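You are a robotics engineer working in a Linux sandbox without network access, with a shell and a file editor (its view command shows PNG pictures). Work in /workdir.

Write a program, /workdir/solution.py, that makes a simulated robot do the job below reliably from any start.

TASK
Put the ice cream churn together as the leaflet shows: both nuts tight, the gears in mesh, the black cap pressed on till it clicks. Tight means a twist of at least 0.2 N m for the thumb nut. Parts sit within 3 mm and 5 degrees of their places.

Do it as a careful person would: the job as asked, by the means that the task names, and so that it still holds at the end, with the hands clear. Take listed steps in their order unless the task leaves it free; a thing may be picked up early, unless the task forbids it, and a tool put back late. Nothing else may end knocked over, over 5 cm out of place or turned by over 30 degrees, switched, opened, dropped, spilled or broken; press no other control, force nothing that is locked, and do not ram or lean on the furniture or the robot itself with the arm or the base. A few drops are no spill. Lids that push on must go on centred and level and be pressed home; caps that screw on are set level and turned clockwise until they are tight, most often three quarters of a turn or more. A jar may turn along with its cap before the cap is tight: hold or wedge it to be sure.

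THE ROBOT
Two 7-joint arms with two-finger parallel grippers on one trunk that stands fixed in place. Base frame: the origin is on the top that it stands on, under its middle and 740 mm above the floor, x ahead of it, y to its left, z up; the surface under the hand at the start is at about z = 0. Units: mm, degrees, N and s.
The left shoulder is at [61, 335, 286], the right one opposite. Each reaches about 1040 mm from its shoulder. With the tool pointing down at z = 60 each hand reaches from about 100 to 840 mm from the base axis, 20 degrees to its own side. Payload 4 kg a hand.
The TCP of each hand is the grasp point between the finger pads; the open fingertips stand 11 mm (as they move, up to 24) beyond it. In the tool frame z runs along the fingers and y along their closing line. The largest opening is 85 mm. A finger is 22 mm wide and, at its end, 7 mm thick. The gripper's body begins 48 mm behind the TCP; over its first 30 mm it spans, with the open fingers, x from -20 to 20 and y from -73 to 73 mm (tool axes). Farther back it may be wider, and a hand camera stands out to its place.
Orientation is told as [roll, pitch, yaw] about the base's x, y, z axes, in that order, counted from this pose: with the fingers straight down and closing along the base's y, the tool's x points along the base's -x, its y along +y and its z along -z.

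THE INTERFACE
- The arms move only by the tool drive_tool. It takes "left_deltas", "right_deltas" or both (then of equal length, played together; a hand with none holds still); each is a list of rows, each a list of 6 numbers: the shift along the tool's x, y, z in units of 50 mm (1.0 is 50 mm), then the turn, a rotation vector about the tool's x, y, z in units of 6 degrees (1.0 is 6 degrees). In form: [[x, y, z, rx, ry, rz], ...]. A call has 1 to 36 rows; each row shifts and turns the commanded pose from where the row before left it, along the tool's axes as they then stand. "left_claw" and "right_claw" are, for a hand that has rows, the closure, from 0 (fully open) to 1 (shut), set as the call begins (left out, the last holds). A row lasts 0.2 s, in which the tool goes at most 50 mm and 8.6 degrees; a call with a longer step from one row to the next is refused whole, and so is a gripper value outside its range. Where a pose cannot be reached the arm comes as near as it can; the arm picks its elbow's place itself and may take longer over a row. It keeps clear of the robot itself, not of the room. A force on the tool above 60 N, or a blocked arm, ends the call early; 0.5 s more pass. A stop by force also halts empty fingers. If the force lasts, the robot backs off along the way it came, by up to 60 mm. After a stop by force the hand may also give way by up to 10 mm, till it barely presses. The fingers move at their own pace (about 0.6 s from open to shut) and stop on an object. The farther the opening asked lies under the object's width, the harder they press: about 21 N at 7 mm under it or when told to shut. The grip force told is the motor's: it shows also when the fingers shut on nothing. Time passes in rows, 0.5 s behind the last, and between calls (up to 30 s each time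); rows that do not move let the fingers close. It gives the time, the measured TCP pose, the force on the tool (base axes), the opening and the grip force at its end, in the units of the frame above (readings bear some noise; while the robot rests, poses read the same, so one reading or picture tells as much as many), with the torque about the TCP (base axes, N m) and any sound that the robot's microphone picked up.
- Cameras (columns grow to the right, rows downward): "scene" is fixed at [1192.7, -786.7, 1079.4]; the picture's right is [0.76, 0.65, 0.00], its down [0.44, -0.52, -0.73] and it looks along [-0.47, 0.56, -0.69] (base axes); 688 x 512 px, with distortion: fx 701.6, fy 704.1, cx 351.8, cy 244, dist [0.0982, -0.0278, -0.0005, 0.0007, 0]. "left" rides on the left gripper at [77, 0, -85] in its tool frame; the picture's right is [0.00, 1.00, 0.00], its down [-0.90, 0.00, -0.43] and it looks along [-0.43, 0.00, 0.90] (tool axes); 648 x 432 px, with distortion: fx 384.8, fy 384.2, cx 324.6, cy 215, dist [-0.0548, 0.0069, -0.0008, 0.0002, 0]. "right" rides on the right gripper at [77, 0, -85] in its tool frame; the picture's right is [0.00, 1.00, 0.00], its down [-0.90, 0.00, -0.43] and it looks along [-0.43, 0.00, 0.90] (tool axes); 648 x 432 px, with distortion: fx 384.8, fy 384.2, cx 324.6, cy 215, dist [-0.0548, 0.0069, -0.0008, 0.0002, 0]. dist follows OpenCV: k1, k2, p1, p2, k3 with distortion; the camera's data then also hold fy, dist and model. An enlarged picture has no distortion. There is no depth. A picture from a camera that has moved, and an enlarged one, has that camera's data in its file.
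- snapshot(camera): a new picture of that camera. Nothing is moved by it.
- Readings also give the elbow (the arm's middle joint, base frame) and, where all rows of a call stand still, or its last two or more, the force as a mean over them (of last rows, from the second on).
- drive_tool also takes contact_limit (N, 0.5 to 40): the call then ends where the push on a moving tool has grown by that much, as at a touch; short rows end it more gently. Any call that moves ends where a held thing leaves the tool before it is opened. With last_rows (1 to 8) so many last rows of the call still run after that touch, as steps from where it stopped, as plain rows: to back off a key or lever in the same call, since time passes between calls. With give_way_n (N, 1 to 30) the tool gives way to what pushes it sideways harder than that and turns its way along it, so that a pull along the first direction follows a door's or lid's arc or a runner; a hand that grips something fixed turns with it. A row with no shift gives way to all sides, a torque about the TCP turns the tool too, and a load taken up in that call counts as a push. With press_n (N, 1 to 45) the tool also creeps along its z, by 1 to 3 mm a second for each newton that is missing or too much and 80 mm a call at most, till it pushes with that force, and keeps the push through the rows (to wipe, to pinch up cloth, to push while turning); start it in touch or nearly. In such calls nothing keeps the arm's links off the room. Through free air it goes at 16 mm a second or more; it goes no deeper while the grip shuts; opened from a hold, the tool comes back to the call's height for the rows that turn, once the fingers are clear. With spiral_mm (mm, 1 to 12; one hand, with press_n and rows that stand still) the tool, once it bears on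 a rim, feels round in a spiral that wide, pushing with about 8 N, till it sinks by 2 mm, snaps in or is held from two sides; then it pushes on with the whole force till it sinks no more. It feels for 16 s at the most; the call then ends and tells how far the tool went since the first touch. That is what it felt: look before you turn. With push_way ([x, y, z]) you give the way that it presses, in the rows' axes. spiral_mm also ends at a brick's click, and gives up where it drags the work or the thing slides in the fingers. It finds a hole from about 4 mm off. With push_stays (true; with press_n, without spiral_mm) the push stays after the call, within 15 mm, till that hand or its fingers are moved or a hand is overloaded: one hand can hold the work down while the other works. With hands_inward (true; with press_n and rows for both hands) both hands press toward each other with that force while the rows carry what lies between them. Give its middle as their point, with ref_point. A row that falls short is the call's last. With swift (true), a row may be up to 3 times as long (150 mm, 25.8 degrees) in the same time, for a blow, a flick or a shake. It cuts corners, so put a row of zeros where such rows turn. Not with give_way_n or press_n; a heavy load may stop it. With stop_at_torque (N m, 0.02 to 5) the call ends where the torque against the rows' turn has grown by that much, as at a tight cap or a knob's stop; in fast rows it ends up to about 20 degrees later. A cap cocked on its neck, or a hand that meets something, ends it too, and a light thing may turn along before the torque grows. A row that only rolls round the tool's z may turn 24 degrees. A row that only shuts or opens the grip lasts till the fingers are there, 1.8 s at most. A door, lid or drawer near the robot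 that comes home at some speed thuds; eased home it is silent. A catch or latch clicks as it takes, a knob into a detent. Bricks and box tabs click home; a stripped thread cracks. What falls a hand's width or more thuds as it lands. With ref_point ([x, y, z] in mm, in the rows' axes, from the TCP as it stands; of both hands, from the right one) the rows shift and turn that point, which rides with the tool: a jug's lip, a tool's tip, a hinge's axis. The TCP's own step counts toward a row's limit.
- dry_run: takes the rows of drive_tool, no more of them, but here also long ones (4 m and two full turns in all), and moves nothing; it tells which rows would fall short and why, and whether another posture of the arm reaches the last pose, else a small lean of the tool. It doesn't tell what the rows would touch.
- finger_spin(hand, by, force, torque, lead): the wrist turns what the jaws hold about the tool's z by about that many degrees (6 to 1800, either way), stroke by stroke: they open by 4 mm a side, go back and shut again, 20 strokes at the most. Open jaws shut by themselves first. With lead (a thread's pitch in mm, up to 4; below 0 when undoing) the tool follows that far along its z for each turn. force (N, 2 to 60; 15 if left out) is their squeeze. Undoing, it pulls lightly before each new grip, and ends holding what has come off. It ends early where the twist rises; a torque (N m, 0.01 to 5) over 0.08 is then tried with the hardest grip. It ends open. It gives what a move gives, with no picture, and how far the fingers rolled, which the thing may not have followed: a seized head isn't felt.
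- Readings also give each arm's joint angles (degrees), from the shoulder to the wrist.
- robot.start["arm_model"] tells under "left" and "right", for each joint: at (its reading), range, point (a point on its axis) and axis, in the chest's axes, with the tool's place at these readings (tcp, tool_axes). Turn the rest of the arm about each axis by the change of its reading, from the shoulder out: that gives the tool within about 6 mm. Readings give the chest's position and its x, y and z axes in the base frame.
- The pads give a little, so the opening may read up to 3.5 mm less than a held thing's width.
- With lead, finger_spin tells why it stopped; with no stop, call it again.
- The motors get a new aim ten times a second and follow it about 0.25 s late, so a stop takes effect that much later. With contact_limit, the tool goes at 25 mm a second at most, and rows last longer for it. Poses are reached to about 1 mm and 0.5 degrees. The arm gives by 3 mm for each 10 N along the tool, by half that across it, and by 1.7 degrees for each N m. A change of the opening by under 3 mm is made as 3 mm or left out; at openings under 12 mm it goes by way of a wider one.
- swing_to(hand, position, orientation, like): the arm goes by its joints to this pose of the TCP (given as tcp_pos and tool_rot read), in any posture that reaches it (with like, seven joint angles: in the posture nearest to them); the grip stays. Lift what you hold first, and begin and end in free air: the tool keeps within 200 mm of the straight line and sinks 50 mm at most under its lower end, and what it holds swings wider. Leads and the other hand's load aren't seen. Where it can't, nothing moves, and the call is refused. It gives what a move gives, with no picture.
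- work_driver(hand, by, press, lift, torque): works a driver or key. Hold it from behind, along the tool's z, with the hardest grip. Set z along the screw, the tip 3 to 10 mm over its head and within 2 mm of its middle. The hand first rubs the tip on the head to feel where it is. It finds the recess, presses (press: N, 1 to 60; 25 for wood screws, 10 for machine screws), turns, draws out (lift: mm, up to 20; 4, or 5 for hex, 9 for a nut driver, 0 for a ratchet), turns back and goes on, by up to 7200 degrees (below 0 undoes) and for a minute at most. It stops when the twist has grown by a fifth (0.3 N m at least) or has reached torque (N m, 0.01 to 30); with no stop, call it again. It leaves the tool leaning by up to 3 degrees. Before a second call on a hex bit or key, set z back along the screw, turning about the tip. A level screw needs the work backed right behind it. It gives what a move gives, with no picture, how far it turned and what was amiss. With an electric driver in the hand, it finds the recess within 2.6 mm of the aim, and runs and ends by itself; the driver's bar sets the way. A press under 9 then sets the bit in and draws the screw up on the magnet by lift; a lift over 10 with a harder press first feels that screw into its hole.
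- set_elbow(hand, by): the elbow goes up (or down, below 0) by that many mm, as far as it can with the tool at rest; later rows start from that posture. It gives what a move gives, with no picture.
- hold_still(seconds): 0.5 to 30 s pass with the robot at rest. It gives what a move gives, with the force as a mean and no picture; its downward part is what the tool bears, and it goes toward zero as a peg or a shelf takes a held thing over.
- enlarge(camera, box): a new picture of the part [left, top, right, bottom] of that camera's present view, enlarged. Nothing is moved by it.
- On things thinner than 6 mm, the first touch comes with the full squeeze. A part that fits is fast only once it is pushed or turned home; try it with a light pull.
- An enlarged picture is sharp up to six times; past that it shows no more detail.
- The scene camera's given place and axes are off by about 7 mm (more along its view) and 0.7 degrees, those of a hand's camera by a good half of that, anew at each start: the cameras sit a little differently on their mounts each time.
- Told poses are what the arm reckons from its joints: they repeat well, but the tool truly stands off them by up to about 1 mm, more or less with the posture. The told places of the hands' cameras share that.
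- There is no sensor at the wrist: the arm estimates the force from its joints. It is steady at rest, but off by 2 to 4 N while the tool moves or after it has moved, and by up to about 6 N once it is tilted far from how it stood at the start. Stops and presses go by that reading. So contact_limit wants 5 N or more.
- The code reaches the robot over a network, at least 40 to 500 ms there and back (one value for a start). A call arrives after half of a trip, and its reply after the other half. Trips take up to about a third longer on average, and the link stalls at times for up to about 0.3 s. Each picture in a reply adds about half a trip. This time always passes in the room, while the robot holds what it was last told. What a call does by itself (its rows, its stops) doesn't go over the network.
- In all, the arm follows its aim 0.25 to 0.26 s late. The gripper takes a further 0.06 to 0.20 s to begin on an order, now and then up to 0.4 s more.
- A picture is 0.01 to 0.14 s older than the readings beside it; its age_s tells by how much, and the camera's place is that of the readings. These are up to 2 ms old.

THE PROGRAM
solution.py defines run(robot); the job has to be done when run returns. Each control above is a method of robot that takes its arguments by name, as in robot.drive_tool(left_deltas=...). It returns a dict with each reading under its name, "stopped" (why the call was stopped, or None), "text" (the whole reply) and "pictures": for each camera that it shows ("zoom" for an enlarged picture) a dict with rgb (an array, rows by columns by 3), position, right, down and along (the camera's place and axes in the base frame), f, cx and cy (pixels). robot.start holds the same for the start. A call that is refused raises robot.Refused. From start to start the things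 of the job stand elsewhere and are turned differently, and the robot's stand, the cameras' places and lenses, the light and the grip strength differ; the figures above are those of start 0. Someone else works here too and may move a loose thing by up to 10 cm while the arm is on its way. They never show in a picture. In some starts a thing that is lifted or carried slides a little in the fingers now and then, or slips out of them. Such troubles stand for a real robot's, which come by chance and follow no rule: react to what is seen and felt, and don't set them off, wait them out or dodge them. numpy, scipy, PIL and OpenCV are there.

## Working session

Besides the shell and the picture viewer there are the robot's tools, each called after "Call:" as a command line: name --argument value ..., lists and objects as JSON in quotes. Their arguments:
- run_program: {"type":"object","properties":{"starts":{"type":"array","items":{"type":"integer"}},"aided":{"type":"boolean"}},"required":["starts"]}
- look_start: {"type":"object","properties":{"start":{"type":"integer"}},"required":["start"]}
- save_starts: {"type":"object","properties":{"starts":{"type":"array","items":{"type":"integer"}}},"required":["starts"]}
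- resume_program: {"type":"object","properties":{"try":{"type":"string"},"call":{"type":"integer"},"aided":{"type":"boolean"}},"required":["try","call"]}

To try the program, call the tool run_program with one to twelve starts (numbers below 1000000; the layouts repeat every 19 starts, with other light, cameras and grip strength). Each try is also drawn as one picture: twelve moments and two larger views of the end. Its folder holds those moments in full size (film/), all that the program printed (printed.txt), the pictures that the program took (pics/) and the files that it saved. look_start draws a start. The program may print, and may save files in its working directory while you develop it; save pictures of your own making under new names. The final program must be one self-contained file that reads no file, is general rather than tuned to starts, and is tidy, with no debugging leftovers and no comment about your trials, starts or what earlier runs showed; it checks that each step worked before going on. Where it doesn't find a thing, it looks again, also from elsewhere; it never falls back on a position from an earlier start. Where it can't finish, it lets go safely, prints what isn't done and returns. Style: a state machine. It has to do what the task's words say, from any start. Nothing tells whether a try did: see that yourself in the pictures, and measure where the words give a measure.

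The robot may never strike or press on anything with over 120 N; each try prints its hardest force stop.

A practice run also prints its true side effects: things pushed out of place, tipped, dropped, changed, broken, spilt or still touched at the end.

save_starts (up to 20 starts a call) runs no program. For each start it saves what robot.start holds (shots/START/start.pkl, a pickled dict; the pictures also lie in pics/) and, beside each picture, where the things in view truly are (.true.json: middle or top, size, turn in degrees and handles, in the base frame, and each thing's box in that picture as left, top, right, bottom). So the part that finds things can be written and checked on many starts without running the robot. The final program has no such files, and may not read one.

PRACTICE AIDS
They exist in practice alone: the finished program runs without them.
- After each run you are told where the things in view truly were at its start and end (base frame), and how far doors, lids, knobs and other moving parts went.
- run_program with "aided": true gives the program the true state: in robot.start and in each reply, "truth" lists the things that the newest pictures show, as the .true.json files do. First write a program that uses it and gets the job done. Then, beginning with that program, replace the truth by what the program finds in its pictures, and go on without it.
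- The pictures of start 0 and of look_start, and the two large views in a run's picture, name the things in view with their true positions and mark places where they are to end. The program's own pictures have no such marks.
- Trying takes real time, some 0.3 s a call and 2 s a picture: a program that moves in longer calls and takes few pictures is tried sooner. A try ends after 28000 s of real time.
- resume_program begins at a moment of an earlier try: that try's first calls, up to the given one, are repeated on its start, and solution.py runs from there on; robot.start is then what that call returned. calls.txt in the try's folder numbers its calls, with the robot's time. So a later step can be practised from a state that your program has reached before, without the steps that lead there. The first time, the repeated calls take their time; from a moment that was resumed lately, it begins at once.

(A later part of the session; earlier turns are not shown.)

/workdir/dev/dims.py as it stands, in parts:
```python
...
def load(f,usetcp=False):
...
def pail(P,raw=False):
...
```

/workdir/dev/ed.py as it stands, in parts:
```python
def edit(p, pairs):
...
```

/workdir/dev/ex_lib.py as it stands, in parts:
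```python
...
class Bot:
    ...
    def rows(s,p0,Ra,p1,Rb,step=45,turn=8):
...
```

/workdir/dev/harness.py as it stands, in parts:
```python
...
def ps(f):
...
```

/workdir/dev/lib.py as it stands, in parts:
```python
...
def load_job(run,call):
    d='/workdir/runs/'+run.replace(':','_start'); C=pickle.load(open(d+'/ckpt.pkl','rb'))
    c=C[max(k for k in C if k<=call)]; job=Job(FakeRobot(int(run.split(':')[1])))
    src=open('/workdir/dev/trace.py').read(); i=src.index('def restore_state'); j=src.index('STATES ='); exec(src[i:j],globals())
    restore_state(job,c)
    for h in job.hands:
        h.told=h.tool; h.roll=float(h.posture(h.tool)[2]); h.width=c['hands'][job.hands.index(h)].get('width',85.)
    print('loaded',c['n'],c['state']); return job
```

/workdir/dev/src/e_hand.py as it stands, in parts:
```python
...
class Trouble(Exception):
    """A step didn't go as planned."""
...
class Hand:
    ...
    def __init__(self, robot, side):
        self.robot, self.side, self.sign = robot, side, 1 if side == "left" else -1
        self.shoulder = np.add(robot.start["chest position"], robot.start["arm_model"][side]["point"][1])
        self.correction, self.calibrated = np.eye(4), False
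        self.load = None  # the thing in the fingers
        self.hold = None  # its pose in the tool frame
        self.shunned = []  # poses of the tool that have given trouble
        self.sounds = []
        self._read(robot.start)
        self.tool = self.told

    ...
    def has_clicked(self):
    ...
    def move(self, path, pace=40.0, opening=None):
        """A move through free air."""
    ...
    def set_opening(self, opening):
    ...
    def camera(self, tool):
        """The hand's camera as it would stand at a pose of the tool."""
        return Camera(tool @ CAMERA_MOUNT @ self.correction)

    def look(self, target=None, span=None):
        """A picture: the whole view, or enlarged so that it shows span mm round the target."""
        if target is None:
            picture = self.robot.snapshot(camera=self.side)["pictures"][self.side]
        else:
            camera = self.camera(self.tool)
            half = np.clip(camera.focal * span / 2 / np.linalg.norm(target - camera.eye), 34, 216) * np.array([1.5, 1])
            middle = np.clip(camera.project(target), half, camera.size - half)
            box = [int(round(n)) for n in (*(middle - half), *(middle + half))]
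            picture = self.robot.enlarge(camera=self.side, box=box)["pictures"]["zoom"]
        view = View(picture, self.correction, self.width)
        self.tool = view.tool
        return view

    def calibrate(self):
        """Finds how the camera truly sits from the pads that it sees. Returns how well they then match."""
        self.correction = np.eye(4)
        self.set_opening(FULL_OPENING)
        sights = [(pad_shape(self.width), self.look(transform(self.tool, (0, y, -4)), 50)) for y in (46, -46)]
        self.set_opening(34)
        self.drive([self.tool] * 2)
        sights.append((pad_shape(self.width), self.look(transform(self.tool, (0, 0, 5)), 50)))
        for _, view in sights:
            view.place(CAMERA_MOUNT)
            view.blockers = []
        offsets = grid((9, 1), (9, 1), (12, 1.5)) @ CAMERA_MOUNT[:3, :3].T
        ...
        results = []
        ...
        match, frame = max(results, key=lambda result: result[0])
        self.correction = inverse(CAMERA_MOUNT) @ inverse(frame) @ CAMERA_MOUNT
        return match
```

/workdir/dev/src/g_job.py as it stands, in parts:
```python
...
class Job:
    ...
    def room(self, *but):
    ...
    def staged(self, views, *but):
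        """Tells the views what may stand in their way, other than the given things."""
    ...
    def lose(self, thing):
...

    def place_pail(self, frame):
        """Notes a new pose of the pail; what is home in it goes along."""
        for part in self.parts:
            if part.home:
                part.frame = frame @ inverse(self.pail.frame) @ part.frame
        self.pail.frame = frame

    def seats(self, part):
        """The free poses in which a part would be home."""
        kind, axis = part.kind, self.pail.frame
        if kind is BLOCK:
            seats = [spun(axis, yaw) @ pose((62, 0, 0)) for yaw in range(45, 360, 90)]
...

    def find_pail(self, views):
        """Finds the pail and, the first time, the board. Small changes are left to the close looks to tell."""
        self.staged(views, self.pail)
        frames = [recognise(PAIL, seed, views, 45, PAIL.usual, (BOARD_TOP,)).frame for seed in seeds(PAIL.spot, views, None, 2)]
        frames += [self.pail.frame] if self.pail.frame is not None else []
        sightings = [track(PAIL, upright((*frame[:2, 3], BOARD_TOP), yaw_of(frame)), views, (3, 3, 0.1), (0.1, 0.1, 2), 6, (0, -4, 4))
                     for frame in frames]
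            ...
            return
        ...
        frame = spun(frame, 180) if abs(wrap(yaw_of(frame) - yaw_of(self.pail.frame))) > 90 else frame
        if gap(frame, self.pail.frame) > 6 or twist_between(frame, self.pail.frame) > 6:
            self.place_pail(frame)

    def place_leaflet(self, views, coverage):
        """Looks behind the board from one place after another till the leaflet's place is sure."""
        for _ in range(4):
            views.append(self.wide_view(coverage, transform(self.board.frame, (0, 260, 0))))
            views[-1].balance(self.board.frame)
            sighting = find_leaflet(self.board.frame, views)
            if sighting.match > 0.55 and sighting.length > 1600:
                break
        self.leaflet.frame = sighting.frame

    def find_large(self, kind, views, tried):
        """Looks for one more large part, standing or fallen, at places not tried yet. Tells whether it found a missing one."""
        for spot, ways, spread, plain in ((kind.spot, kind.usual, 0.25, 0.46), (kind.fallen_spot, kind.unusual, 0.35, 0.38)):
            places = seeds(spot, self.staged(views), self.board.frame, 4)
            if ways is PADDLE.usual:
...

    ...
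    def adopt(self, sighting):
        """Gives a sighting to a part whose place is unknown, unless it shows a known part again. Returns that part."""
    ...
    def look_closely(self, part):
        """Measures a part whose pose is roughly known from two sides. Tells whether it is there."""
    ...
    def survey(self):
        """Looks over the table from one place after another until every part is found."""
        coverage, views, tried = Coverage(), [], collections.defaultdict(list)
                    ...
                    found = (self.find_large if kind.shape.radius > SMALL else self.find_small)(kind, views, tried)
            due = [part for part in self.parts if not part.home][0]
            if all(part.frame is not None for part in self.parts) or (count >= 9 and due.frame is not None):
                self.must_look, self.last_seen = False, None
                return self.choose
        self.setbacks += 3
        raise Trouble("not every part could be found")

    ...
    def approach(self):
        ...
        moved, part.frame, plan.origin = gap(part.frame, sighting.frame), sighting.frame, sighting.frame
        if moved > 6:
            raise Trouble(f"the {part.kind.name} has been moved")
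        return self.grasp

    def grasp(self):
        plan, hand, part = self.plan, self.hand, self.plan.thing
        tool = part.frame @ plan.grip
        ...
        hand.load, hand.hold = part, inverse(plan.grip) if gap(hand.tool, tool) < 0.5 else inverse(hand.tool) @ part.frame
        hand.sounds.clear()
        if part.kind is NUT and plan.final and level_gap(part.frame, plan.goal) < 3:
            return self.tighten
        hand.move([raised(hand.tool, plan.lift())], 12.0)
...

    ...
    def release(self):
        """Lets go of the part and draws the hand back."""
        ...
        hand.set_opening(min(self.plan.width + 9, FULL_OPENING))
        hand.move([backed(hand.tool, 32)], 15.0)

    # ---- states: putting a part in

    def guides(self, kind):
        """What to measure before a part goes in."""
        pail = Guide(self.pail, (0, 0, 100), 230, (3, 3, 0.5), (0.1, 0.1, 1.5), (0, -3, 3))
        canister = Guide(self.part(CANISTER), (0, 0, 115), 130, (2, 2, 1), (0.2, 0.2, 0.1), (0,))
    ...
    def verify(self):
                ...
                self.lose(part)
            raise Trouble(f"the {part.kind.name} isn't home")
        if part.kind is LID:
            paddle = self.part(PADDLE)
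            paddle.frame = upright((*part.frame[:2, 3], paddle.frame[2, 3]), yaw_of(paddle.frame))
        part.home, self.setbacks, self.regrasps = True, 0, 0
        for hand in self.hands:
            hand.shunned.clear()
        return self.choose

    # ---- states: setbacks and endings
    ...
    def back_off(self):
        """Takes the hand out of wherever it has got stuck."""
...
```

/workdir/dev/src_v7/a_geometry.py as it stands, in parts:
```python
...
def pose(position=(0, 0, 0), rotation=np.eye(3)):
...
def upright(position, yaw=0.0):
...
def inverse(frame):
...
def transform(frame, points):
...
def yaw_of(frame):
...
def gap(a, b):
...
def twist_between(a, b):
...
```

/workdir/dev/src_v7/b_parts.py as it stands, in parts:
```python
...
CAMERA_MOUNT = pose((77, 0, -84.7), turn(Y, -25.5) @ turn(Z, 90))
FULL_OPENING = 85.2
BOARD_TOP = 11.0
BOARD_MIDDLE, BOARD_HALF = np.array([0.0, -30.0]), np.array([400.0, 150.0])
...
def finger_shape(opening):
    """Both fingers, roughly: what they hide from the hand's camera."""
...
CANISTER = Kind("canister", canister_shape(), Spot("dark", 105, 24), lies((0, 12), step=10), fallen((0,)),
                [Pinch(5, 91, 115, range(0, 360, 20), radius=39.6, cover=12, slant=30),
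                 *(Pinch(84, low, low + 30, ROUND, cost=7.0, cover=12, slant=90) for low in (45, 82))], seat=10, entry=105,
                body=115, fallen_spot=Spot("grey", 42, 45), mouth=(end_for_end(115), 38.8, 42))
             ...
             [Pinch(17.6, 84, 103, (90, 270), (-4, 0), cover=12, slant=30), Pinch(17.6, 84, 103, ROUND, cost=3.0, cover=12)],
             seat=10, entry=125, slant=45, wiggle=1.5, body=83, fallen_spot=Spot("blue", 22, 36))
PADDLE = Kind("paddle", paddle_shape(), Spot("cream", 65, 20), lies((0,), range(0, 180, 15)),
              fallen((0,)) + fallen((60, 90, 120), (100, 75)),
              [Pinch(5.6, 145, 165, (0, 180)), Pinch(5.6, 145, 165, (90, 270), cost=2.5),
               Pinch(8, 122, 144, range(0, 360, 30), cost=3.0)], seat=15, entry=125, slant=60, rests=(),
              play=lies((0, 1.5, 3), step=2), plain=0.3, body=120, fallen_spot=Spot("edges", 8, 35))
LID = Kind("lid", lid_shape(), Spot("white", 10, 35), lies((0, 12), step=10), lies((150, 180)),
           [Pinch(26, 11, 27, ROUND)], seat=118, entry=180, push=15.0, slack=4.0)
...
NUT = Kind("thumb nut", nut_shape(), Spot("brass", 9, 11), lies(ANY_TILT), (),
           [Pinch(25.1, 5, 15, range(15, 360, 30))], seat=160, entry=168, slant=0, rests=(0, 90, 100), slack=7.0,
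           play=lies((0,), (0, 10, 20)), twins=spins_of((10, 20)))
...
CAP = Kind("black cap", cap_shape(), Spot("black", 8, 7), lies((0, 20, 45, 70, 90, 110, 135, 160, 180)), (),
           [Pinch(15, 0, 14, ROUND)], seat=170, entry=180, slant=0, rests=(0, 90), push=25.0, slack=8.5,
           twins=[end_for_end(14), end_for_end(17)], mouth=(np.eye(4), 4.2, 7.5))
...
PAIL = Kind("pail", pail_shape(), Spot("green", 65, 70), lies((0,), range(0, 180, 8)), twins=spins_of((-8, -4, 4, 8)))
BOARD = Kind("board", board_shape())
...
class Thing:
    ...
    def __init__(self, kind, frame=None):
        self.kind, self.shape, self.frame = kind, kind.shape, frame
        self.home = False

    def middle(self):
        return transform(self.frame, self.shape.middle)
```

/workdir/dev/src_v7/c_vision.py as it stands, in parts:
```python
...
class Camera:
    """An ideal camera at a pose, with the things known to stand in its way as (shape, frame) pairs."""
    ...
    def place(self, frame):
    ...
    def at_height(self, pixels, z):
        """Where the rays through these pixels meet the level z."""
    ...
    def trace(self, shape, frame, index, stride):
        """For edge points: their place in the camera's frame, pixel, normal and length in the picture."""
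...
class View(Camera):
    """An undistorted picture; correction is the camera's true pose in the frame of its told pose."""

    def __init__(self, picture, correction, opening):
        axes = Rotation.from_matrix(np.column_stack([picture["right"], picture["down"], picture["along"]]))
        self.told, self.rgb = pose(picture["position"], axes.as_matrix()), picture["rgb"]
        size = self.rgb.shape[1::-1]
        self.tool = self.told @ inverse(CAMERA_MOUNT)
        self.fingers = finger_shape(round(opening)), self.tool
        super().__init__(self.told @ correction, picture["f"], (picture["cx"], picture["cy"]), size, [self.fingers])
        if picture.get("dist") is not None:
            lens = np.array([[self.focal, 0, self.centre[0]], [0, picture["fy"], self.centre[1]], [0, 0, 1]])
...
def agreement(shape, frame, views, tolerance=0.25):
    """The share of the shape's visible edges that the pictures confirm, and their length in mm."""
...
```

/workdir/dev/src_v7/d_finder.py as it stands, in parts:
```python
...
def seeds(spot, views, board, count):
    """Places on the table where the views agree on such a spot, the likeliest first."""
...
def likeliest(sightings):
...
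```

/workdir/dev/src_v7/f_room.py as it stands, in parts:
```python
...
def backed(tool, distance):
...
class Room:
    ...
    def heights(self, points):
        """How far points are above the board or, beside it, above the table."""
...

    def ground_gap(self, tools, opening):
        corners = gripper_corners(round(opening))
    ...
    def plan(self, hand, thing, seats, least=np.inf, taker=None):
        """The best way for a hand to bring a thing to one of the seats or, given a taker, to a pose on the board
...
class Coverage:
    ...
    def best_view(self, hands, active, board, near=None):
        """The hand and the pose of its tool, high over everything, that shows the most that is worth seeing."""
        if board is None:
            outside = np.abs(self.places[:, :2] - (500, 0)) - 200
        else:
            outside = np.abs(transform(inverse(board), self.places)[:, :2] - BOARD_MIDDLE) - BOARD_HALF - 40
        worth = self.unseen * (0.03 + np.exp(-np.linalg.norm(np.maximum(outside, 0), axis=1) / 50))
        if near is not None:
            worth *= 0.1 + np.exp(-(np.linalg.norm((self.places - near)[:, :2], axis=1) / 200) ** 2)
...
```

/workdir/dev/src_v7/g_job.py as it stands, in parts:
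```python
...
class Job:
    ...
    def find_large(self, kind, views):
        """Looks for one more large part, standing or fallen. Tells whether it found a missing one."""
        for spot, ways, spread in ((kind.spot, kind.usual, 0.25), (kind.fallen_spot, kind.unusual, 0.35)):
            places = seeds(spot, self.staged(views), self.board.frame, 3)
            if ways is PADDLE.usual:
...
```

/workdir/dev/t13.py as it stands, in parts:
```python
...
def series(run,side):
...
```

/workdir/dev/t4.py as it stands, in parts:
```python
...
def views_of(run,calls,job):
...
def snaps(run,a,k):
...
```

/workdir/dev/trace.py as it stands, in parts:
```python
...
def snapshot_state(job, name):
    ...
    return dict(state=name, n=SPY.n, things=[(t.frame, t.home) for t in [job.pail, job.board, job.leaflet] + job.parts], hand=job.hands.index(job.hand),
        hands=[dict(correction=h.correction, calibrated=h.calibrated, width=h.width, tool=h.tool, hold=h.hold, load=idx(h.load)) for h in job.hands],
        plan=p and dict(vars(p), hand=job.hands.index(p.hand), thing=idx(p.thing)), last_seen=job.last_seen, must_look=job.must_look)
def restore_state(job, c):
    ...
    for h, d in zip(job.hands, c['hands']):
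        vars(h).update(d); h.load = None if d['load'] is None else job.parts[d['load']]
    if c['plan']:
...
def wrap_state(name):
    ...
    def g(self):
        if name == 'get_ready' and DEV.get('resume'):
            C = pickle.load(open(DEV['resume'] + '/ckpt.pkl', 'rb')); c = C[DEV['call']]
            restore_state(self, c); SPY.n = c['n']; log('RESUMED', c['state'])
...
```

```bash
cd /workdir/dev; cat t4.py | head -50; for r in 205 212 215; do python3 lv.py 020:$r 0 110 r | grep -i "canister" | cut -c1-190 | head -9; echo; done
```

```text
import sys; sys.path.insert(0,'/workdir/dev')
from lib import *
import copy
def views_of(run,calls,job):
    d='/workdir/runs/'+run.replace(':','_start'); out=[]
    L=open(d+'/log.txt').read()
    for n in calls:
        p=pic(d,n)
        # which hand: nearest reading before
        import re
        side=[m for m in re.finditer(r"\[(\d+) [^\]]*\]\s+drive_tool \{'(left|right)_deltas",L) if int(m[1])<n][-1][2]
        h=job.hands[side=='right']
        out.append(View(p,h.correction,0))
    for v in job.staged(out): v.balance(job.board.frame)
    return out
def snaps(run,a,k):
    d='/workdir/runs/'+run.replace(':','_start')
    return [int(c[0]) for c in (l.split() for l in open(d+'/calls.txt')) if c[-1]=='snapshot' and int(c[0])>a][:k]
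if __name__=='__main__':
    for run,call,kind,spots in (('013:100',61,CANISTER,[('grey',42,35),('grey',60,30),('grey',42,45)]),('013:110',int(sys.argv[1]),PADDLE,[('cream',5,25),('cream',15,25),('cream',65,20)])):
        job=load_job(run,call)
        for k in (2,3,5):
            V=views_of(run,snaps(run,call,k),job)
            for tint,h,r in spots:
                K=copy.copy(kind); K.tint=tint; K.spot=(h,r)
                print(run,k,tint,h,r,np.round(seeds(K,job.staged(V),job.board.frame,4))[:,:2].tolist())
24 51s RECOG canister [230. -216. 116.] match 0.61 len 779 merit 838 (231.4 -203.8 10.4 yaw -3.7 tilt 2.3)
47 146s STATE approach plan left canister final from (231.4 -203.8 10.4 yaw -3.7 tilt 2.3) lean 2 grip [19.8 34.29 115.41] goal (525.2 32.4 21.1 yaw 45.0 tilt 0.0)
51 153s TRACK 013 canister match 0.66 len 485 (230.2 -209.5 11.4 yaw -2.1 tilt 0.1) d=[-1.25 -5.67 1.] r=[-2.23 0.68 1.6]
55 160s HELD 014 canister match 0.77 len 381 tool axes d=[0.16 -0.17 -0.09] r=[0.25 -0.57 -2.51] hold [0.16 39.43 115.32]
62 171s HELD 015 canister match 0.81 len 395 tool axes d=[0.1 -0.34 0.08] r=[0.2 0.06 -0.19] hold [0.27 39.09 115.4]
68 185s TRACK 017 canister match 0.83 len 526 (526.6 32.4 21.4 yaw 44.8 tilt 0.1) d=[0.28 -0.22 -0.17] r=[0.04 0.04 -0.1]

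38 87s RECOG canister [494. -432. 116.] match 0.50 len 819 merit 760 (480.8 -439.3 9.2 yaw -5.7 tilt 0.5)
60 180s STATE approach plan right canister final from (480.8 -439.3 9.2 yaw -5.7 tilt 0.5) lean 1 grip [30.34 25.45 115.41] goal (499.0 -54.3 21.0 yaw 15.3 tilt 0.0)
65 192s TRACK 012 canister match 0.03 len 24 (480.7 -438.3 9.3 yaw -5.6 tilt 0.8) d=[-0.02 0.94 0.06] r=[-0.18 -0.11 0.04]
65 192s TROUBLE approach the canister isnt where it was
66 195s STATE survey canister
71 203s RECOG 017_71_recog_canister [542. -384. 116.] match 0.52 len 942 merit 723 (542.2 -368.5 9.9 yaw 0.8 tilt 0.4)
75 214s RECOG 018_75_recog_canister [542.18 -368.02 67.41] match 0.75 len 1212 merit 1294 (542.2 -367.6 10.2 yaw 3.3 tilt 0.0)
75 214s STATE approach plan right canister final from (542.2 -367.6 10.2 yaw 3.3 tilt 0.0) lean 0 grip [37.21 13.54 121.41] goal (499.0 -54.3 21.0 yaw 30.3 tilt 0.0)
79 220s TRACK 019 canister match 0.72 len 592 (541.8 -367.5 10.3 yaw 3.9 tilt 0.0) d=[-0.37 0.1 0.14] r=[-0.03 -0. 0.64]

22 54s RECOG canister [390. -376. 116.] match 0.67 len 810 merit 932 (386.5 -381.2 2.6 yaw -0.0 tilt 0.4)
84 282s STATE approach plan right canister final from (386.5 -381.2 2.6 yaw -0.0 tilt 0.4) lean 0 grip [37.21 -13.54 121.41] goal (447.8 -5.6 20.9 yaw 45.1 tilt 0.0)
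88 290s TRACK 013 canister match 0.38 len 254 (382.8 -373.4 2.6 yaw -0.5 tilt 0.6) d=[-3.69 7.81 0.03] r=[-0.22 0.1 -0.45]
88 290s TROUBLE approach the canister has been moved
89 293s STATE approach plan right canister final from (382.8 -373.4 2.6 yaw -0.5 tilt 0.6) lean 1 grip [37.21 -13.54 121.41] goal (447.8 -5.6 20.9 yaw 45.1 tilt 0.0)
93 298s TRACK 014 canister match 0.34 len 282 (383.2 -373.8 2.8 yaw -0.6 tilt 0.6) d=[0.34 -0.35 0.14] r=[0.06 -0.15 -0.13]
93 298s TROUBLE approach the canister isnt where it was
94 302s STATE survey canister
99 316s RECOG 019_99_recog_canister [374. -392. 116.] match 0.65 len 1161 merit 1058 (384.6 -375.5 11.4 yaw 0.5 tilt 0.2)
```

```bash
cd /workdir/dev; grep -n "\.told\b" src/*.py | cut -c1-150; grep -n "at_height\|off_board(\|recognise(" src/*.py | cut -c1-170; python3 - <<'EOF'
from t13 import *
for run in ['020_start215','018_start117','018_start113','018_start115','020_start207','018_start121','020_start221']:
    for side in ('left','right'):
        s=series(run,side); rows=[np.diag([0.1,0.1,0.1,0.25,0.25,0.25,0])[:6]]; hist=[]
        for n,t,t2 in s:
            rows.append(np.column_stack([t2[:3,:3],np.eye(3),(t2-t)[:3,3]])); R=np.vstack(rows)
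            hist.append(np.linalg.lstsq(R[:,:6],R[:,6],rcond=None)[0])
        print(run,side,*[np.round(hist[i][:3],1) for i in (0,4,6,10)],np.round(hist[-1],2), 'maxres %.1f'%np.abs(R[6:,:6]@hist[-1]-R[6:,6]).max())
EOF
```

```text
src/c_vision.py:75:        self.told, self.rgb = pose(picture["position"], axes.as_matrix()), picture["rgb"]
src/c_vision.py:77:        self.tool = self.told @ inverse(CAMERA_MOUNT)
src/c_vision.py:79:        super().__init__(self.told @ correction, picture["f"], (picture["cx"], picture["cy"]), size, [self.fingers])
src/e_hand.py:45:        self.tool = self.told
src/e_hand.py:53:        self.told = pose(reading("tcp_pos"), rotation @ DOWN)
src/e_hand.py:61:        self.tool = self.told
src/e_hand.py:109:            if any("out of reach" in key for key in self.reply) and gap(self.told, chunk[-1]) + twist_between(self.told, chunk[-1]) 
src/e_hand.py:112:            if gap(self.told, chunk[-1]) < 3 and twist_between(self.told, chunk[-1]) < 1.5 and "press_n" not in options:
src/e_hand.py:150:        sag = self.posture(self.told)[3][2] - self.elbow[2]
src/e_hand.py:154:            self.tool = tool if gap(tool, self.told) < 3 else self.told
src/c_vision.py:25:    def at_height(self, pixels, z):
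src/d_finder.py:8:def off_board(board, points):
src/d_finder.py:31:        scores *= 0.4 + 0.6 * np.exp(-(off_board(board, places) / 90) ** 2)
src/d_finder.py:73:def recognise(kind, place, views, spread, lies, levels=(0, BOARD_TOP, 21)):
src/g_job.py:182:        frames = [recognise(PAIL, seed, views, 45, PAIL.usual, (BOARD_TOP,)).frame for seed in seeds(PAIL.spot, views, None, 2)]
src/g_job.py:212:                sighting = recognise(kind, place, self.staged(views), spread * kind.shape.radius + 16, ways)
src/g_job.py:229:                sighting = likeliest(recognise(other, place, close, 0.3 * kind.shape.radius + 7, other.usual) for other in alike)
src/g_job.py:231:                    sighting = recognise(kind, place, close, 20, kind.unusual)
src/g_job.py:262:            sighting = recognise(part.kind, part.middle(), close, spread, ways) if close and ways else None
src/g_job.py:611:                sighting = recognise(part.kind, part.middle(), close, 14, part.kind.usual, self.plan.goal[2, 3] + np.arange(0, 25, 6))
020_start215 left [1.7 0.3 1. ] [2.6 0.2 0.9] [ 2.7 -0.   0.8] [ 2.7 -0.   1.7] [2.7  0.01 1.4  0.64 0.29 0.39] maxres 0.6
020_start215 right [-0.3  0.9  0.5] [-0.4  0.3  0.4] [-0.4  0.3  0.4] [-0.2  0.2  0.6] [-0.13  0.07  0.05 -0.8   0.19 -0.29] maxres 0.9
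018_start117 left [-1.3  0.1  0.9] [-0.8  0.1  0.8] [-0.8  0.1  0.7] [-0.8  0.1  0.7] [-0.74  0.09  1.22  0.77  0.01  0.43] maxres 0.3
018_start117 right [-0.8  0.6  0.4] [ 0.1 -0.2  0.4] [0.  0.1 0.3] [-0.   0.1  0.3] [-0.17  0.05  0.1  -0.64  0.82 -0.25] maxres 0.4
018_start113 left [-0.3  0.5 -0.5] [-0.1  0.2 -0.5] [-0.1  0.2 -0.5] [-0.1  0.1 -0.4] [-0.16  0.02 -0.23  0.24  0.54  0.13] maxres 0.6
018_start113 right [0.2 0.7 0.4] [-0.2  0.1  0.3] [-0.1 -0.   0.3] [-0.1 -0.1  0.3] [-0.13 -0.    0.15 -0.76 -0.34 -0.17] maxres 0.6
018_start115 left [-0.1  0.5  0. ] [-0.2  0.2 -0.2] [-0.3  0.1 -0.3] [-0.1  0.   0.1] [-0.12  0.02  0.34  0.04  0.52  0.58] maxres 0.6
018_start115 right [0.3 0.6 0.3] [-0.1 -0.1  0.1] [-0.3 -0.2  0.2] [-0.2 -0.1  0.1] [-0.12  0.02  0.06 -0.58 -0.42 -0.24] maxres 0.7
020_start207 left [ 0.   0.3 -0.1] [-0.2 -0.1 -0.2] [-0.2 -0.  -0.2] [-0.1 -0.1 -0.2] [-0.16 -0.    0.07 -0.22  0.58  0.42] maxres 0.6
020_start207 right [0.4 0.6 0.1] [-0.2  0.2  0.2] [-0.1  0.   0.4] [-0.1  0.   0.3] [-0.15 -0.01  0.46 -0.49 -0.66  0.14] maxres 0.7
018_start121 left [-0.9  0.4 -0.4] [-0.2 -0.2 -0.4] [-0.2 -0.1 -0.2] [-0.1  0.  -0. ] [-0.12  0.03  0.13  0.51  0.35  0.48] maxres 1.3
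018_start121 right [-0.2  0.7  0.3] [-0.   0.1  0.4] [0.1 0.1 0.4] [-0.1  0.   0.4] [-0.13  0.03  0.21 -0.9   0.03 -0.14] maxres 1.4
020_start221 left [ 0.3  0.2 -0.3] [-0.1 -0.2 -0.3] [-0.1 -0.1 -0.3] [-0.2 -0.  -0.3] [-0.14 -0.01  0.23 -0.47  0.4   0.58] maxres 0.4
020_start221 right [0.7 0.4 0.3] [ 0.6 -0.   0.2] [0.1 0.2 0.2] [-0.   0.2  0.2] [-0.15  0.06  0.02 -0.17 -0.73 -0.29] maxres 0.5
```

```bash
cd /workdir/dev; cp -r src src_v8; python3 - <<'EOF'
from ed import edit
edit('c_vision.py',[
('''    def at_height(self, pixels, z):
        """Where the rays through these pixels meet the level z."""
        flat = (np.asarray(pixels, float) - self.centre) / self.focal
        rays = np.concatenate([flat, np.ones(flat.shape[:-1] + (1,))], -1) @ self.frame[:3, :3].T
        return self.eye + rays * ((z - self.eye[2]) / np.minimum(rays[..., 2:], -1e-3))

''',''),
('''    """An undistorted picture; correction is the camera's true pose in the frame of its told pose."""

    def __init__(self, picture, correction, opening):
        axes = Rotation.from_matrix(np.column_stack([picture["right"], picture["down"], picture["along"]]))
        self.told, self.rgb = pose(picture["position"], axes.as_matrix()), picture["rgb"]
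        size = self.rgb.shape[1::-1]
        self.tool = self.told @ inverse(CAMERA_MOUNT)
        self.fingers = finger_shape(round(opening)), self.tool
        super().__init__(self.told @ correction, picture["f"], (picture["cx"], picture["cy"]), size, [self.fingers])
''','''    """An undistorted picture from a camera that sits at mount on a tool."""

    def __init__(self, picture, tool, mount, opening):
        self.rgb, self.tool, self.fingers = picture["rgb"], tool, (finger_shape(round(opening)), tool)
        size = self.rgb.shape[1::-1]
        super().__init__(tool @ mount, picture["f"], (picture["cx"], picture["cy"]), size, [self.fingers])
''')])
edit('e_hand.py',[
('''        self.correction, self.calibrated = np.eye(4), False
''','''        self.mount, self.calibrated = CAMERA_MOUNT, False  # how the camera truly sits on the tool
        self._offset_rows = np.eye(6, 7) / 6
'''),
('''        return Camera(tool @ CAMERA_MOUNT @ self.correction)
''','''        return Camera(tool @ self.mount)

    def _tool_of(self, picture):
        """The tool's pose, which a picture tells more finely than the readings. The gaps between the two so far are
        split into a steady offset of the readings and a shift of the told mount, which is taken out."""
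        axes = Rotation.from_matrix(np.column_stack([picture["right"], picture["down"], picture["along"]]))
        tool = pose(picture["position"], axes.as_matrix()) @ inverse(CAMERA_MOUNT)
        self._offset_rows = np.vstack([self._offset_rows, np.column_stack([tool[:3, :3], np.eye(3), (tool - self.told)[:3, 3]])])
        offsets = np.linalg.lstsq(self._offset_rows[:, :6], self._offset_rows[:, 6], rcond=None)[0]
        return tool @ pose(-offsets[:3])
'''),
('''        view = View(picture, self.correction, self.width)
        self.tool = view.tool
        return view
''','''        self.tool = self._tool_of(picture)
        return View(picture, self.tool, self.mount, self.width)
'''),
('''        self.correction = np.eye(4)
        self.set_opening(FULL_OPENING)''','''        self.mount = CAMERA_MOUNT
        self.set_opening(FULL_OPENING)'''),
('''        self.correction = inverse(CAMERA_MOUNT) @ inverse(frame) @ CAMERA_MOUNT
''','''        self.mount = inverse(frame) @ CAMERA_MOUNT
'''),
])
edit('d_finder.py',[
('''def off_board(board, points):
    """How far points lie beyond the board's edge, seen from above."""
    beyond = np.abs(transform(inverse(board), points)[..., :2] - BOARD_MIDDLE) - BOARD_HALF
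    return np.linalg.norm(np.maximum(beyond, 0), axis=-1)
''','''def off_board(board, points, margin=0):
    """How far points lie beyond the board's edge and a margin round it, seen from above."""
    beyond = np.abs(transform(inverse(board), points)[..., :2] - BOARD_MIDDLE) - BOARD_HALF - margin
    return np.linalg.norm(np.maximum(beyond, 0), axis=-1)
'''),
('''def recognise(kind, place, views, spread, lies, levels=(0, BOARD_TOP, 21)):
    """The best sighting of a kind that lies in one of the given ways within spread of a place."""''',
'''def recognise(kind, place, views, spread, lies, levels):
    """The best sighting of a kind that lies in one of the given ways, on one of the levels, within spread of a place."""'''),
])
edit('f_room.py',[
('''        if board is None:
            outside = np.abs(self.places[:, :2] - (500, 0)) - 200
        else:
            outside = np.abs(transform(inverse(board), self.places)[:, :2] - BOARD_MIDDLE) - BOARD_HALF - 40
        worth = self.unseen * (0.03 + np.exp(-np.linalg.norm(np.maximum(outside, 0), axis=1) / 50))
''','''        if board is None:
            outside = np.linalg.norm(np.maximum(np.abs(self.places[:, :2] - (500, 0)) - 200, 0), axis=1)
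        else:
            outside = off_board(board, self.places, 40)
        worth = self.unseen * (0.03 + np.exp(-outside / 50))
'''),
('''    def ground_gap(self, tools, opening):''','''    def bears(self, shape, frame):
        """Whether a part in this pose would rest on the ground or on some thing."""
        points = transform(frame, shape.cloud)
        return self.heights(points).min() < 13 or self.tree.query(points)[0].min() < 4

    def ground_gap(self, tools, opening):'''),
])
edit('b_parts.py',[
('''             seat=10, entry=125, slant=45, wiggle=1.5, body=83,''','''             seat=10, entry=125, slant=45, wiggle=1.5, plain=0.36, body=83,'''),
('''        self.home = False
''','''        self.home = False
        self.felt_at = None  # the seat on which it was felt to go home, till it is taken again
'''),
])
edit('g_job.py',[
('''    def find_pail(self, views):
        """Finds the pail and, the first time, the board. Small changes are left to the close looks to tell."""
        self.staged(views, self.pail)
        frames = [recognise(PAIL, seed, views, 45, PAIL.usual, (BOARD_TOP,)).frame for seed in seeds(PAIL.spot, views, None, 2)]
        frames += [self.pail.frame] if self.pail.frame is not None else []
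''','''    def sight(self, kind, place, views, spread, ways):
        """The best sighting of a loose part near a place: on the board, on something flat or, near the edge, on the table."""
        levels = (0, BOARD_TOP, 21) if off_board(self.board.frame, place, -30) else (BOARD_TOP, 21)
        return recognise(kind, place, views, spread, ways, levels)

    def find_pail(self, views):
        """Finds the pail and, the first time, the board. Small changes are left to the close looks to tell."""
        filling = [part for part in self.parts if part.home]
        places = seeds(PAIL.spot, self.staged(views, self.pail, *filling), None, 2)
        frames = [recognise(PAIL, place, views, 45, PAIL.usual, (BOARD_TOP,)).frame for place in places]
        frames += [self.pail.frame] if self.pail.frame is not None else []
        self.staged(views, self.pail)
'''),
('''        if gap(frame, self.pail.frame) > 6 or twist_between(frame, self.pail.frame) > 6:
            self.place_pail(frame)
''','''        if gap(frame, self.pail.frame) > 6 or twist_between(frame, self.pail.frame) > 6:
            self.follow_board(frame @ inverse(self.pail.frame), views)
            self.place_pail(frame)

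    def follow_board(self, motion, views):
        """If the board has moved as the pail has, notes that, and that the loose parts on it have gone along."""
        before = self.board.frame
        stayed, moved = (agreement(BOARD.shape, frame, views, 2.0)[0] for frame in (before, motion @ before))
        if moved > stayed + 0.1:
            riders = [part for part in self.parts if part.frame is not None and not part.home and not off_board(before, part.middle())]
            for thing in (self.board, *riders):
                thing.frame = motion @ thing.frame
'''),
('''        for spot, ways, spread, plain in ((kind.spot, kind.usual, 0.25, 0.46), (kind.fallen_spot, kind.unusual, 0.35, 0.38)):
''','''        for spot, ways, spread in ((kind.spot, kind.usual, 0.25), (kind.fallen_spot, kind.unusual, 0.35)):
'''),
('''                sighting = recognise(kind, place, self.staged(views), spread * kind.shape.radius + 16, ways)
                part = sighting.match > plain and sighting.length > 3 * kind.shape.radius and self.adopt(sighting)
                if part and (len(views) > 5 and ways is kind.usual or self.look_closely(part)):
''','''                sighting = self.sight(kind, place, self.staged(views), spread * kind.shape.radius + 16, ways)
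                part = sighting.match > 0.36 and sighting.length > 3 * kind.shape.radius and self.adopt(sighting)
                plain = sighting.match > 0.46 and len(views) > 5 and ways is kind.usual
                if part and (plain or self.look_closely(part)):
'''),
('''likeliest(recognise(other, place, close, 0.3 *''','''likeliest(self.sight(other, place, close, 0.3 *'''),
('''sighting = recognise(kind, place, close, 20, kind.unusual)''','''sighting = self.sight(kind, place, close, 20, kind.unusual)'''),
('''            sighting = recognise(part.kind, part.middle(), close, spread, ways) if close and ways else None
            if sighting and sighting.match > 0.38 and sighting.length > 2 * part.shape.radius:
''','''            sighting = self.sight(part.kind, part.middle(), close, spread, ways) if close and ways else None
            if (sighting and sighting.match > 0.38 and sighting.length > 2 * part.shape.radius
                    and self.room(part).bears(part.shape, sighting.frame)):
'''),
('''            due = [part for part in self.parts if not part.home][0]
            if all(part.frame is not None for part in self.parts) or (count >= 9 and due.frame is not None):
                self.must_look, self.last_seen = False, None
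                return self.choose
''','''            for part in self.parts:
                if count >= 9 and part.frame is None and part.felt_at is not None:
                    part.frame = part.felt_at
                    self.note_home(part)
            waiting = [part for part in self.parts if not part.home]
            if all(part.frame is not None for part in (waiting if count < 9 else waiting[:1])):
                self.must_look, self.last_seen = False, None
                return self.choose
'''),
('''        """Looks over the table from one place after another until every part is found."""''',
'''        """Looks over the table from one place after another until every part is found or, after many looks, the next one.
        A part that was felt to go home and lies nowhere else is then taken to be there."""'''),
('''        if moved > 6:
            raise Trouble(f"the {part.kind.name} has been moved")
''','''        if moved > 6:
            self.back_off()
            if not self.look_closely(part):
                self.lose(part)
            raise Trouble(f"the {part.kind.name} has been moved")
'''),
('''        hand.sounds.clear()
        if part.kind is NUT''','''        hand.sounds.clear()
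        part.felt_at = None
        if part.kind is NUT'''),
('''        hand.move([backed(hand.tool, 32)], 15.0)
        return self.verify

    def let_go(self):
        self.release()
        return self.snap_cap if self.plan.thing.kind is CAP and not self.hand.has_clicked() else self.verify
''','''        plan.thing.felt_at = plan.goal
        hand.move([backed(hand.tool, 32)], 15.0)
        return self.verify

    def let_go(self):
        part = self.plan.thing
        self.release()
        if part.kind is CAP:
            return self.verify if self.hand.has_clicked() else self.snap_cap
        part.felt_at = self.plan.goal
        return self.verify
'''),
('''            raise Trouble(f"the {part.kind.name} isn't home")
        if part.kind is LID:
            paddle = self.part(PADDLE)
            paddle.frame = upright((*part.frame[:2, 3], paddle.frame[2, 3]), yaw_of(paddle.frame))
        part.home, self.setbacks, self.regrasps = True, 0, 0
        for hand in self.hands:
            hand.shunned.clear()
        return self.choose
''','''            else:
                part.felt_at = None
            raise Trouble(f"the {part.kind.name} isn't home")
        self.note_home(part)
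        return self.choose
'''),
('''    def place_pail(self, frame):''','''    def note_home(self, part):
        """Notes that a part is in. The lid sets the paddle upright."""
        if part.kind is LID:
            paddle = self.part(PADDLE)
            paddle.frame = upright((*part.frame[:2, 3], paddle.frame[2, 3]), yaw_of(paddle.frame))
        part.home, self.setbacks, self.regrasps = True, 0, 0
        for hand in self.hands:
            hand.shunned.clear()

    def place_pail(self, frame):'''),
])
edit('/workdir/dev/trace.py',[
('correction=h.correction,','mount=h.mount, _offset_rows=h._offset_rows,'),
("vars(h).update(d); h.load","vars(h).update(d); h.mount = CAMERA_MOUNT @ d['correction'] if 'correction' in d else d['mount']; h.load"),
])
edit('/workdir/dev/t4.py',[
("out.append(View(p,h.correction,0))","out.append(View(p,pose(p['position'],Rotation.from_matrix(np.column_stack([p['right'],p['down'],p['along']])).as_matrix())@inverse(CAMERA_MOUNT),h.mount,0))"),
])
EOF
grep -n "correction" src/*.py; cat > t14.py <<'EOF'
from t4 import *
# the moved board of 020:207
job=load_job('020:207',178)
V=views_of('020:207',snaps('020:207',178,2),job)
t=time.time(); job.find_pail(V); print(time.time()-t,ps(job.pail.frame),ps(job.board.frame),ps(job.part(LID).frame))
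for run,call in (('020:217',None),('020:218',None),('020:220',None),('020:219',None),('020:221',None),('020:215',341)):
    d='/workdir/runs/'+run.replace(':','_start'); C=pickle.load(open(d+'/ckpt.pkl','rb'))
    for k in [k for k in C if C[k]['state']=='survey' and k>20][:2]:
        job=load_job(run,k); a=job.pail.frame; b=job.board.frame
        V=views_of(run,snaps(run,k,2),job); job.find_pail(V); print(run,k,gap(a,job.pail.frame),gap(b,job.board.frame))
for run in ('020:207','020:215'):
    job=load_job(run,90); c=job.part(CANISTER); c.frame=None
    V=views_of(run,snaps(run,0,6),job)
    p=seeds(CANISTER.spot,job.staged(V),job.board.frame,1)[0]
    s=job.sight(CANISTER,p,V,0.25*CANISTER.shape.radius+16,CANISTER.usual); print(p,ps(s.frame),s.match)
EOF
python3 t14.py
```

```text
loaded 178 survey
5.933969736099243 (549.5 -6.4 10.2 yaw 89.8 tilt 0.0) (549.0 -4.4 11.0 yaw 89.6 tilt 0.0) (675.0 -338.1 8.0 yaw -0.2 tilt 0.8)
loaded 199 survey
020:217 199 0.0 0.0
loaded 211 survey
020:218 211 0.0 0.0
loaded 67 survey
020:220 67 0.0 0.0
loaded 241 survey
020:219 241 0.0 0.0
loaded 370 survey
020:219 370 0.0 0.0
loaded 322 survey
020:221 322 0.0 0.0
loaded 339 survey
020:221 339 0.0 0.0
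loaded 94 survey
020:215 94 0.0 0.0
loaded 341 survey
020:215 341 7.269765866746171 0.0
loaded 89 grasp
[ 550. -376.  116.] (552.5 -372.6 1.5 yaw 1.2 tilt 0.8) 0.49732072604716593
loaded 89 approach
[ 390. -376.  116.] (386.5 -381.2 2.6 yaw -0.0 tilt 0.4) 0.671874822489789
```

```bash
cd /workdir/dev; ls; wc -l src/*.py; cat t14.py; cat build.sh
```

```text
build.sh
c1.py
c2.py
c3.py
cal4.pkl
collect.py
d1.pkl
d1.py
d2.py
d3.py
d4.py
d5.py
dev.json
dims.py
ed.py
ex1.py
ex2.py
ex3.py
ex_lib.py
f1.py
f2.py
f3.py
f4.py
f5.py
final_019.py
harness.py
lib.py
lv.py
mont.py
ov
p1.py
poses4.pkl
probe_mount.py
probe_wrist.py
r1.py
src
src_v1
src_v2
src_v3
src_v4
src_v5
src_v6
src_v7
src_v8
t1.py
t10.py
t11.py
t12.py
t13.py
t14.py
t2.py
t3.py
t4.py
t5.py
t6.py
t7.py
t8.py
t9.py
trace.py
v1.py
w1.py
w2.py
w3.py
   238 src/a_geometry.py
   322 src/b_parts.py
   259 src/c_vision.py
   172 src/d_finder.py
   211 src/e_hand.py
   346 src/f_room.py
   729 src/g_job.py
  2277 total
from t4 import *
# the moved board of 020:207
job=load_job('020:207',178)
V=views_of('020:207',snaps('020:207',178,2),job)
t=time.time(); job.find_pail(V); print(time.time()-t,ps(job.pail.frame),ps(job.board.frame),ps(job.part(LID).frame))
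for run,call in (('020:217',None),('020:218',None),('020:220',None),('020:219',None),('020:221',None),('020:215',341)):
    d='/workdir/runs/'+run.replace(':','_start'); C=pickle.load(open(d+'/ckpt.pkl','rb'))
    for k in [k for k in C if C[k]['state']=='survey' and k>20][:2]:
        job=load_job(run,k); a=job.pail.frame; b=job.board.frame
        V=views_of(run,snaps(run,k,2),job); job.find_pail(V); print(run,k,gap(a,job.pail.frame),gap(b,job.board.frame))
for run in ('020:207','020:215'):
    job=load_job(run,90); c=job.part(CANISTER); c.frame=None
    V=views_of(run,snaps(run,0,6),job)
    p=seeds(CANISTER.spot,job.staged(V),job.board.frame,1)[0]
    s=job.sight(CANISTER,p,V,0.25*CANISTER.shape.radius+16,CANISTER.usual); print(p,ps(s.frame),s.match)
#!/bin/sh
# usage: build.sh extra-files...   (none: the final program)
cd /workdir/dev; cat src/*.py "$@" > ../solution.py
```

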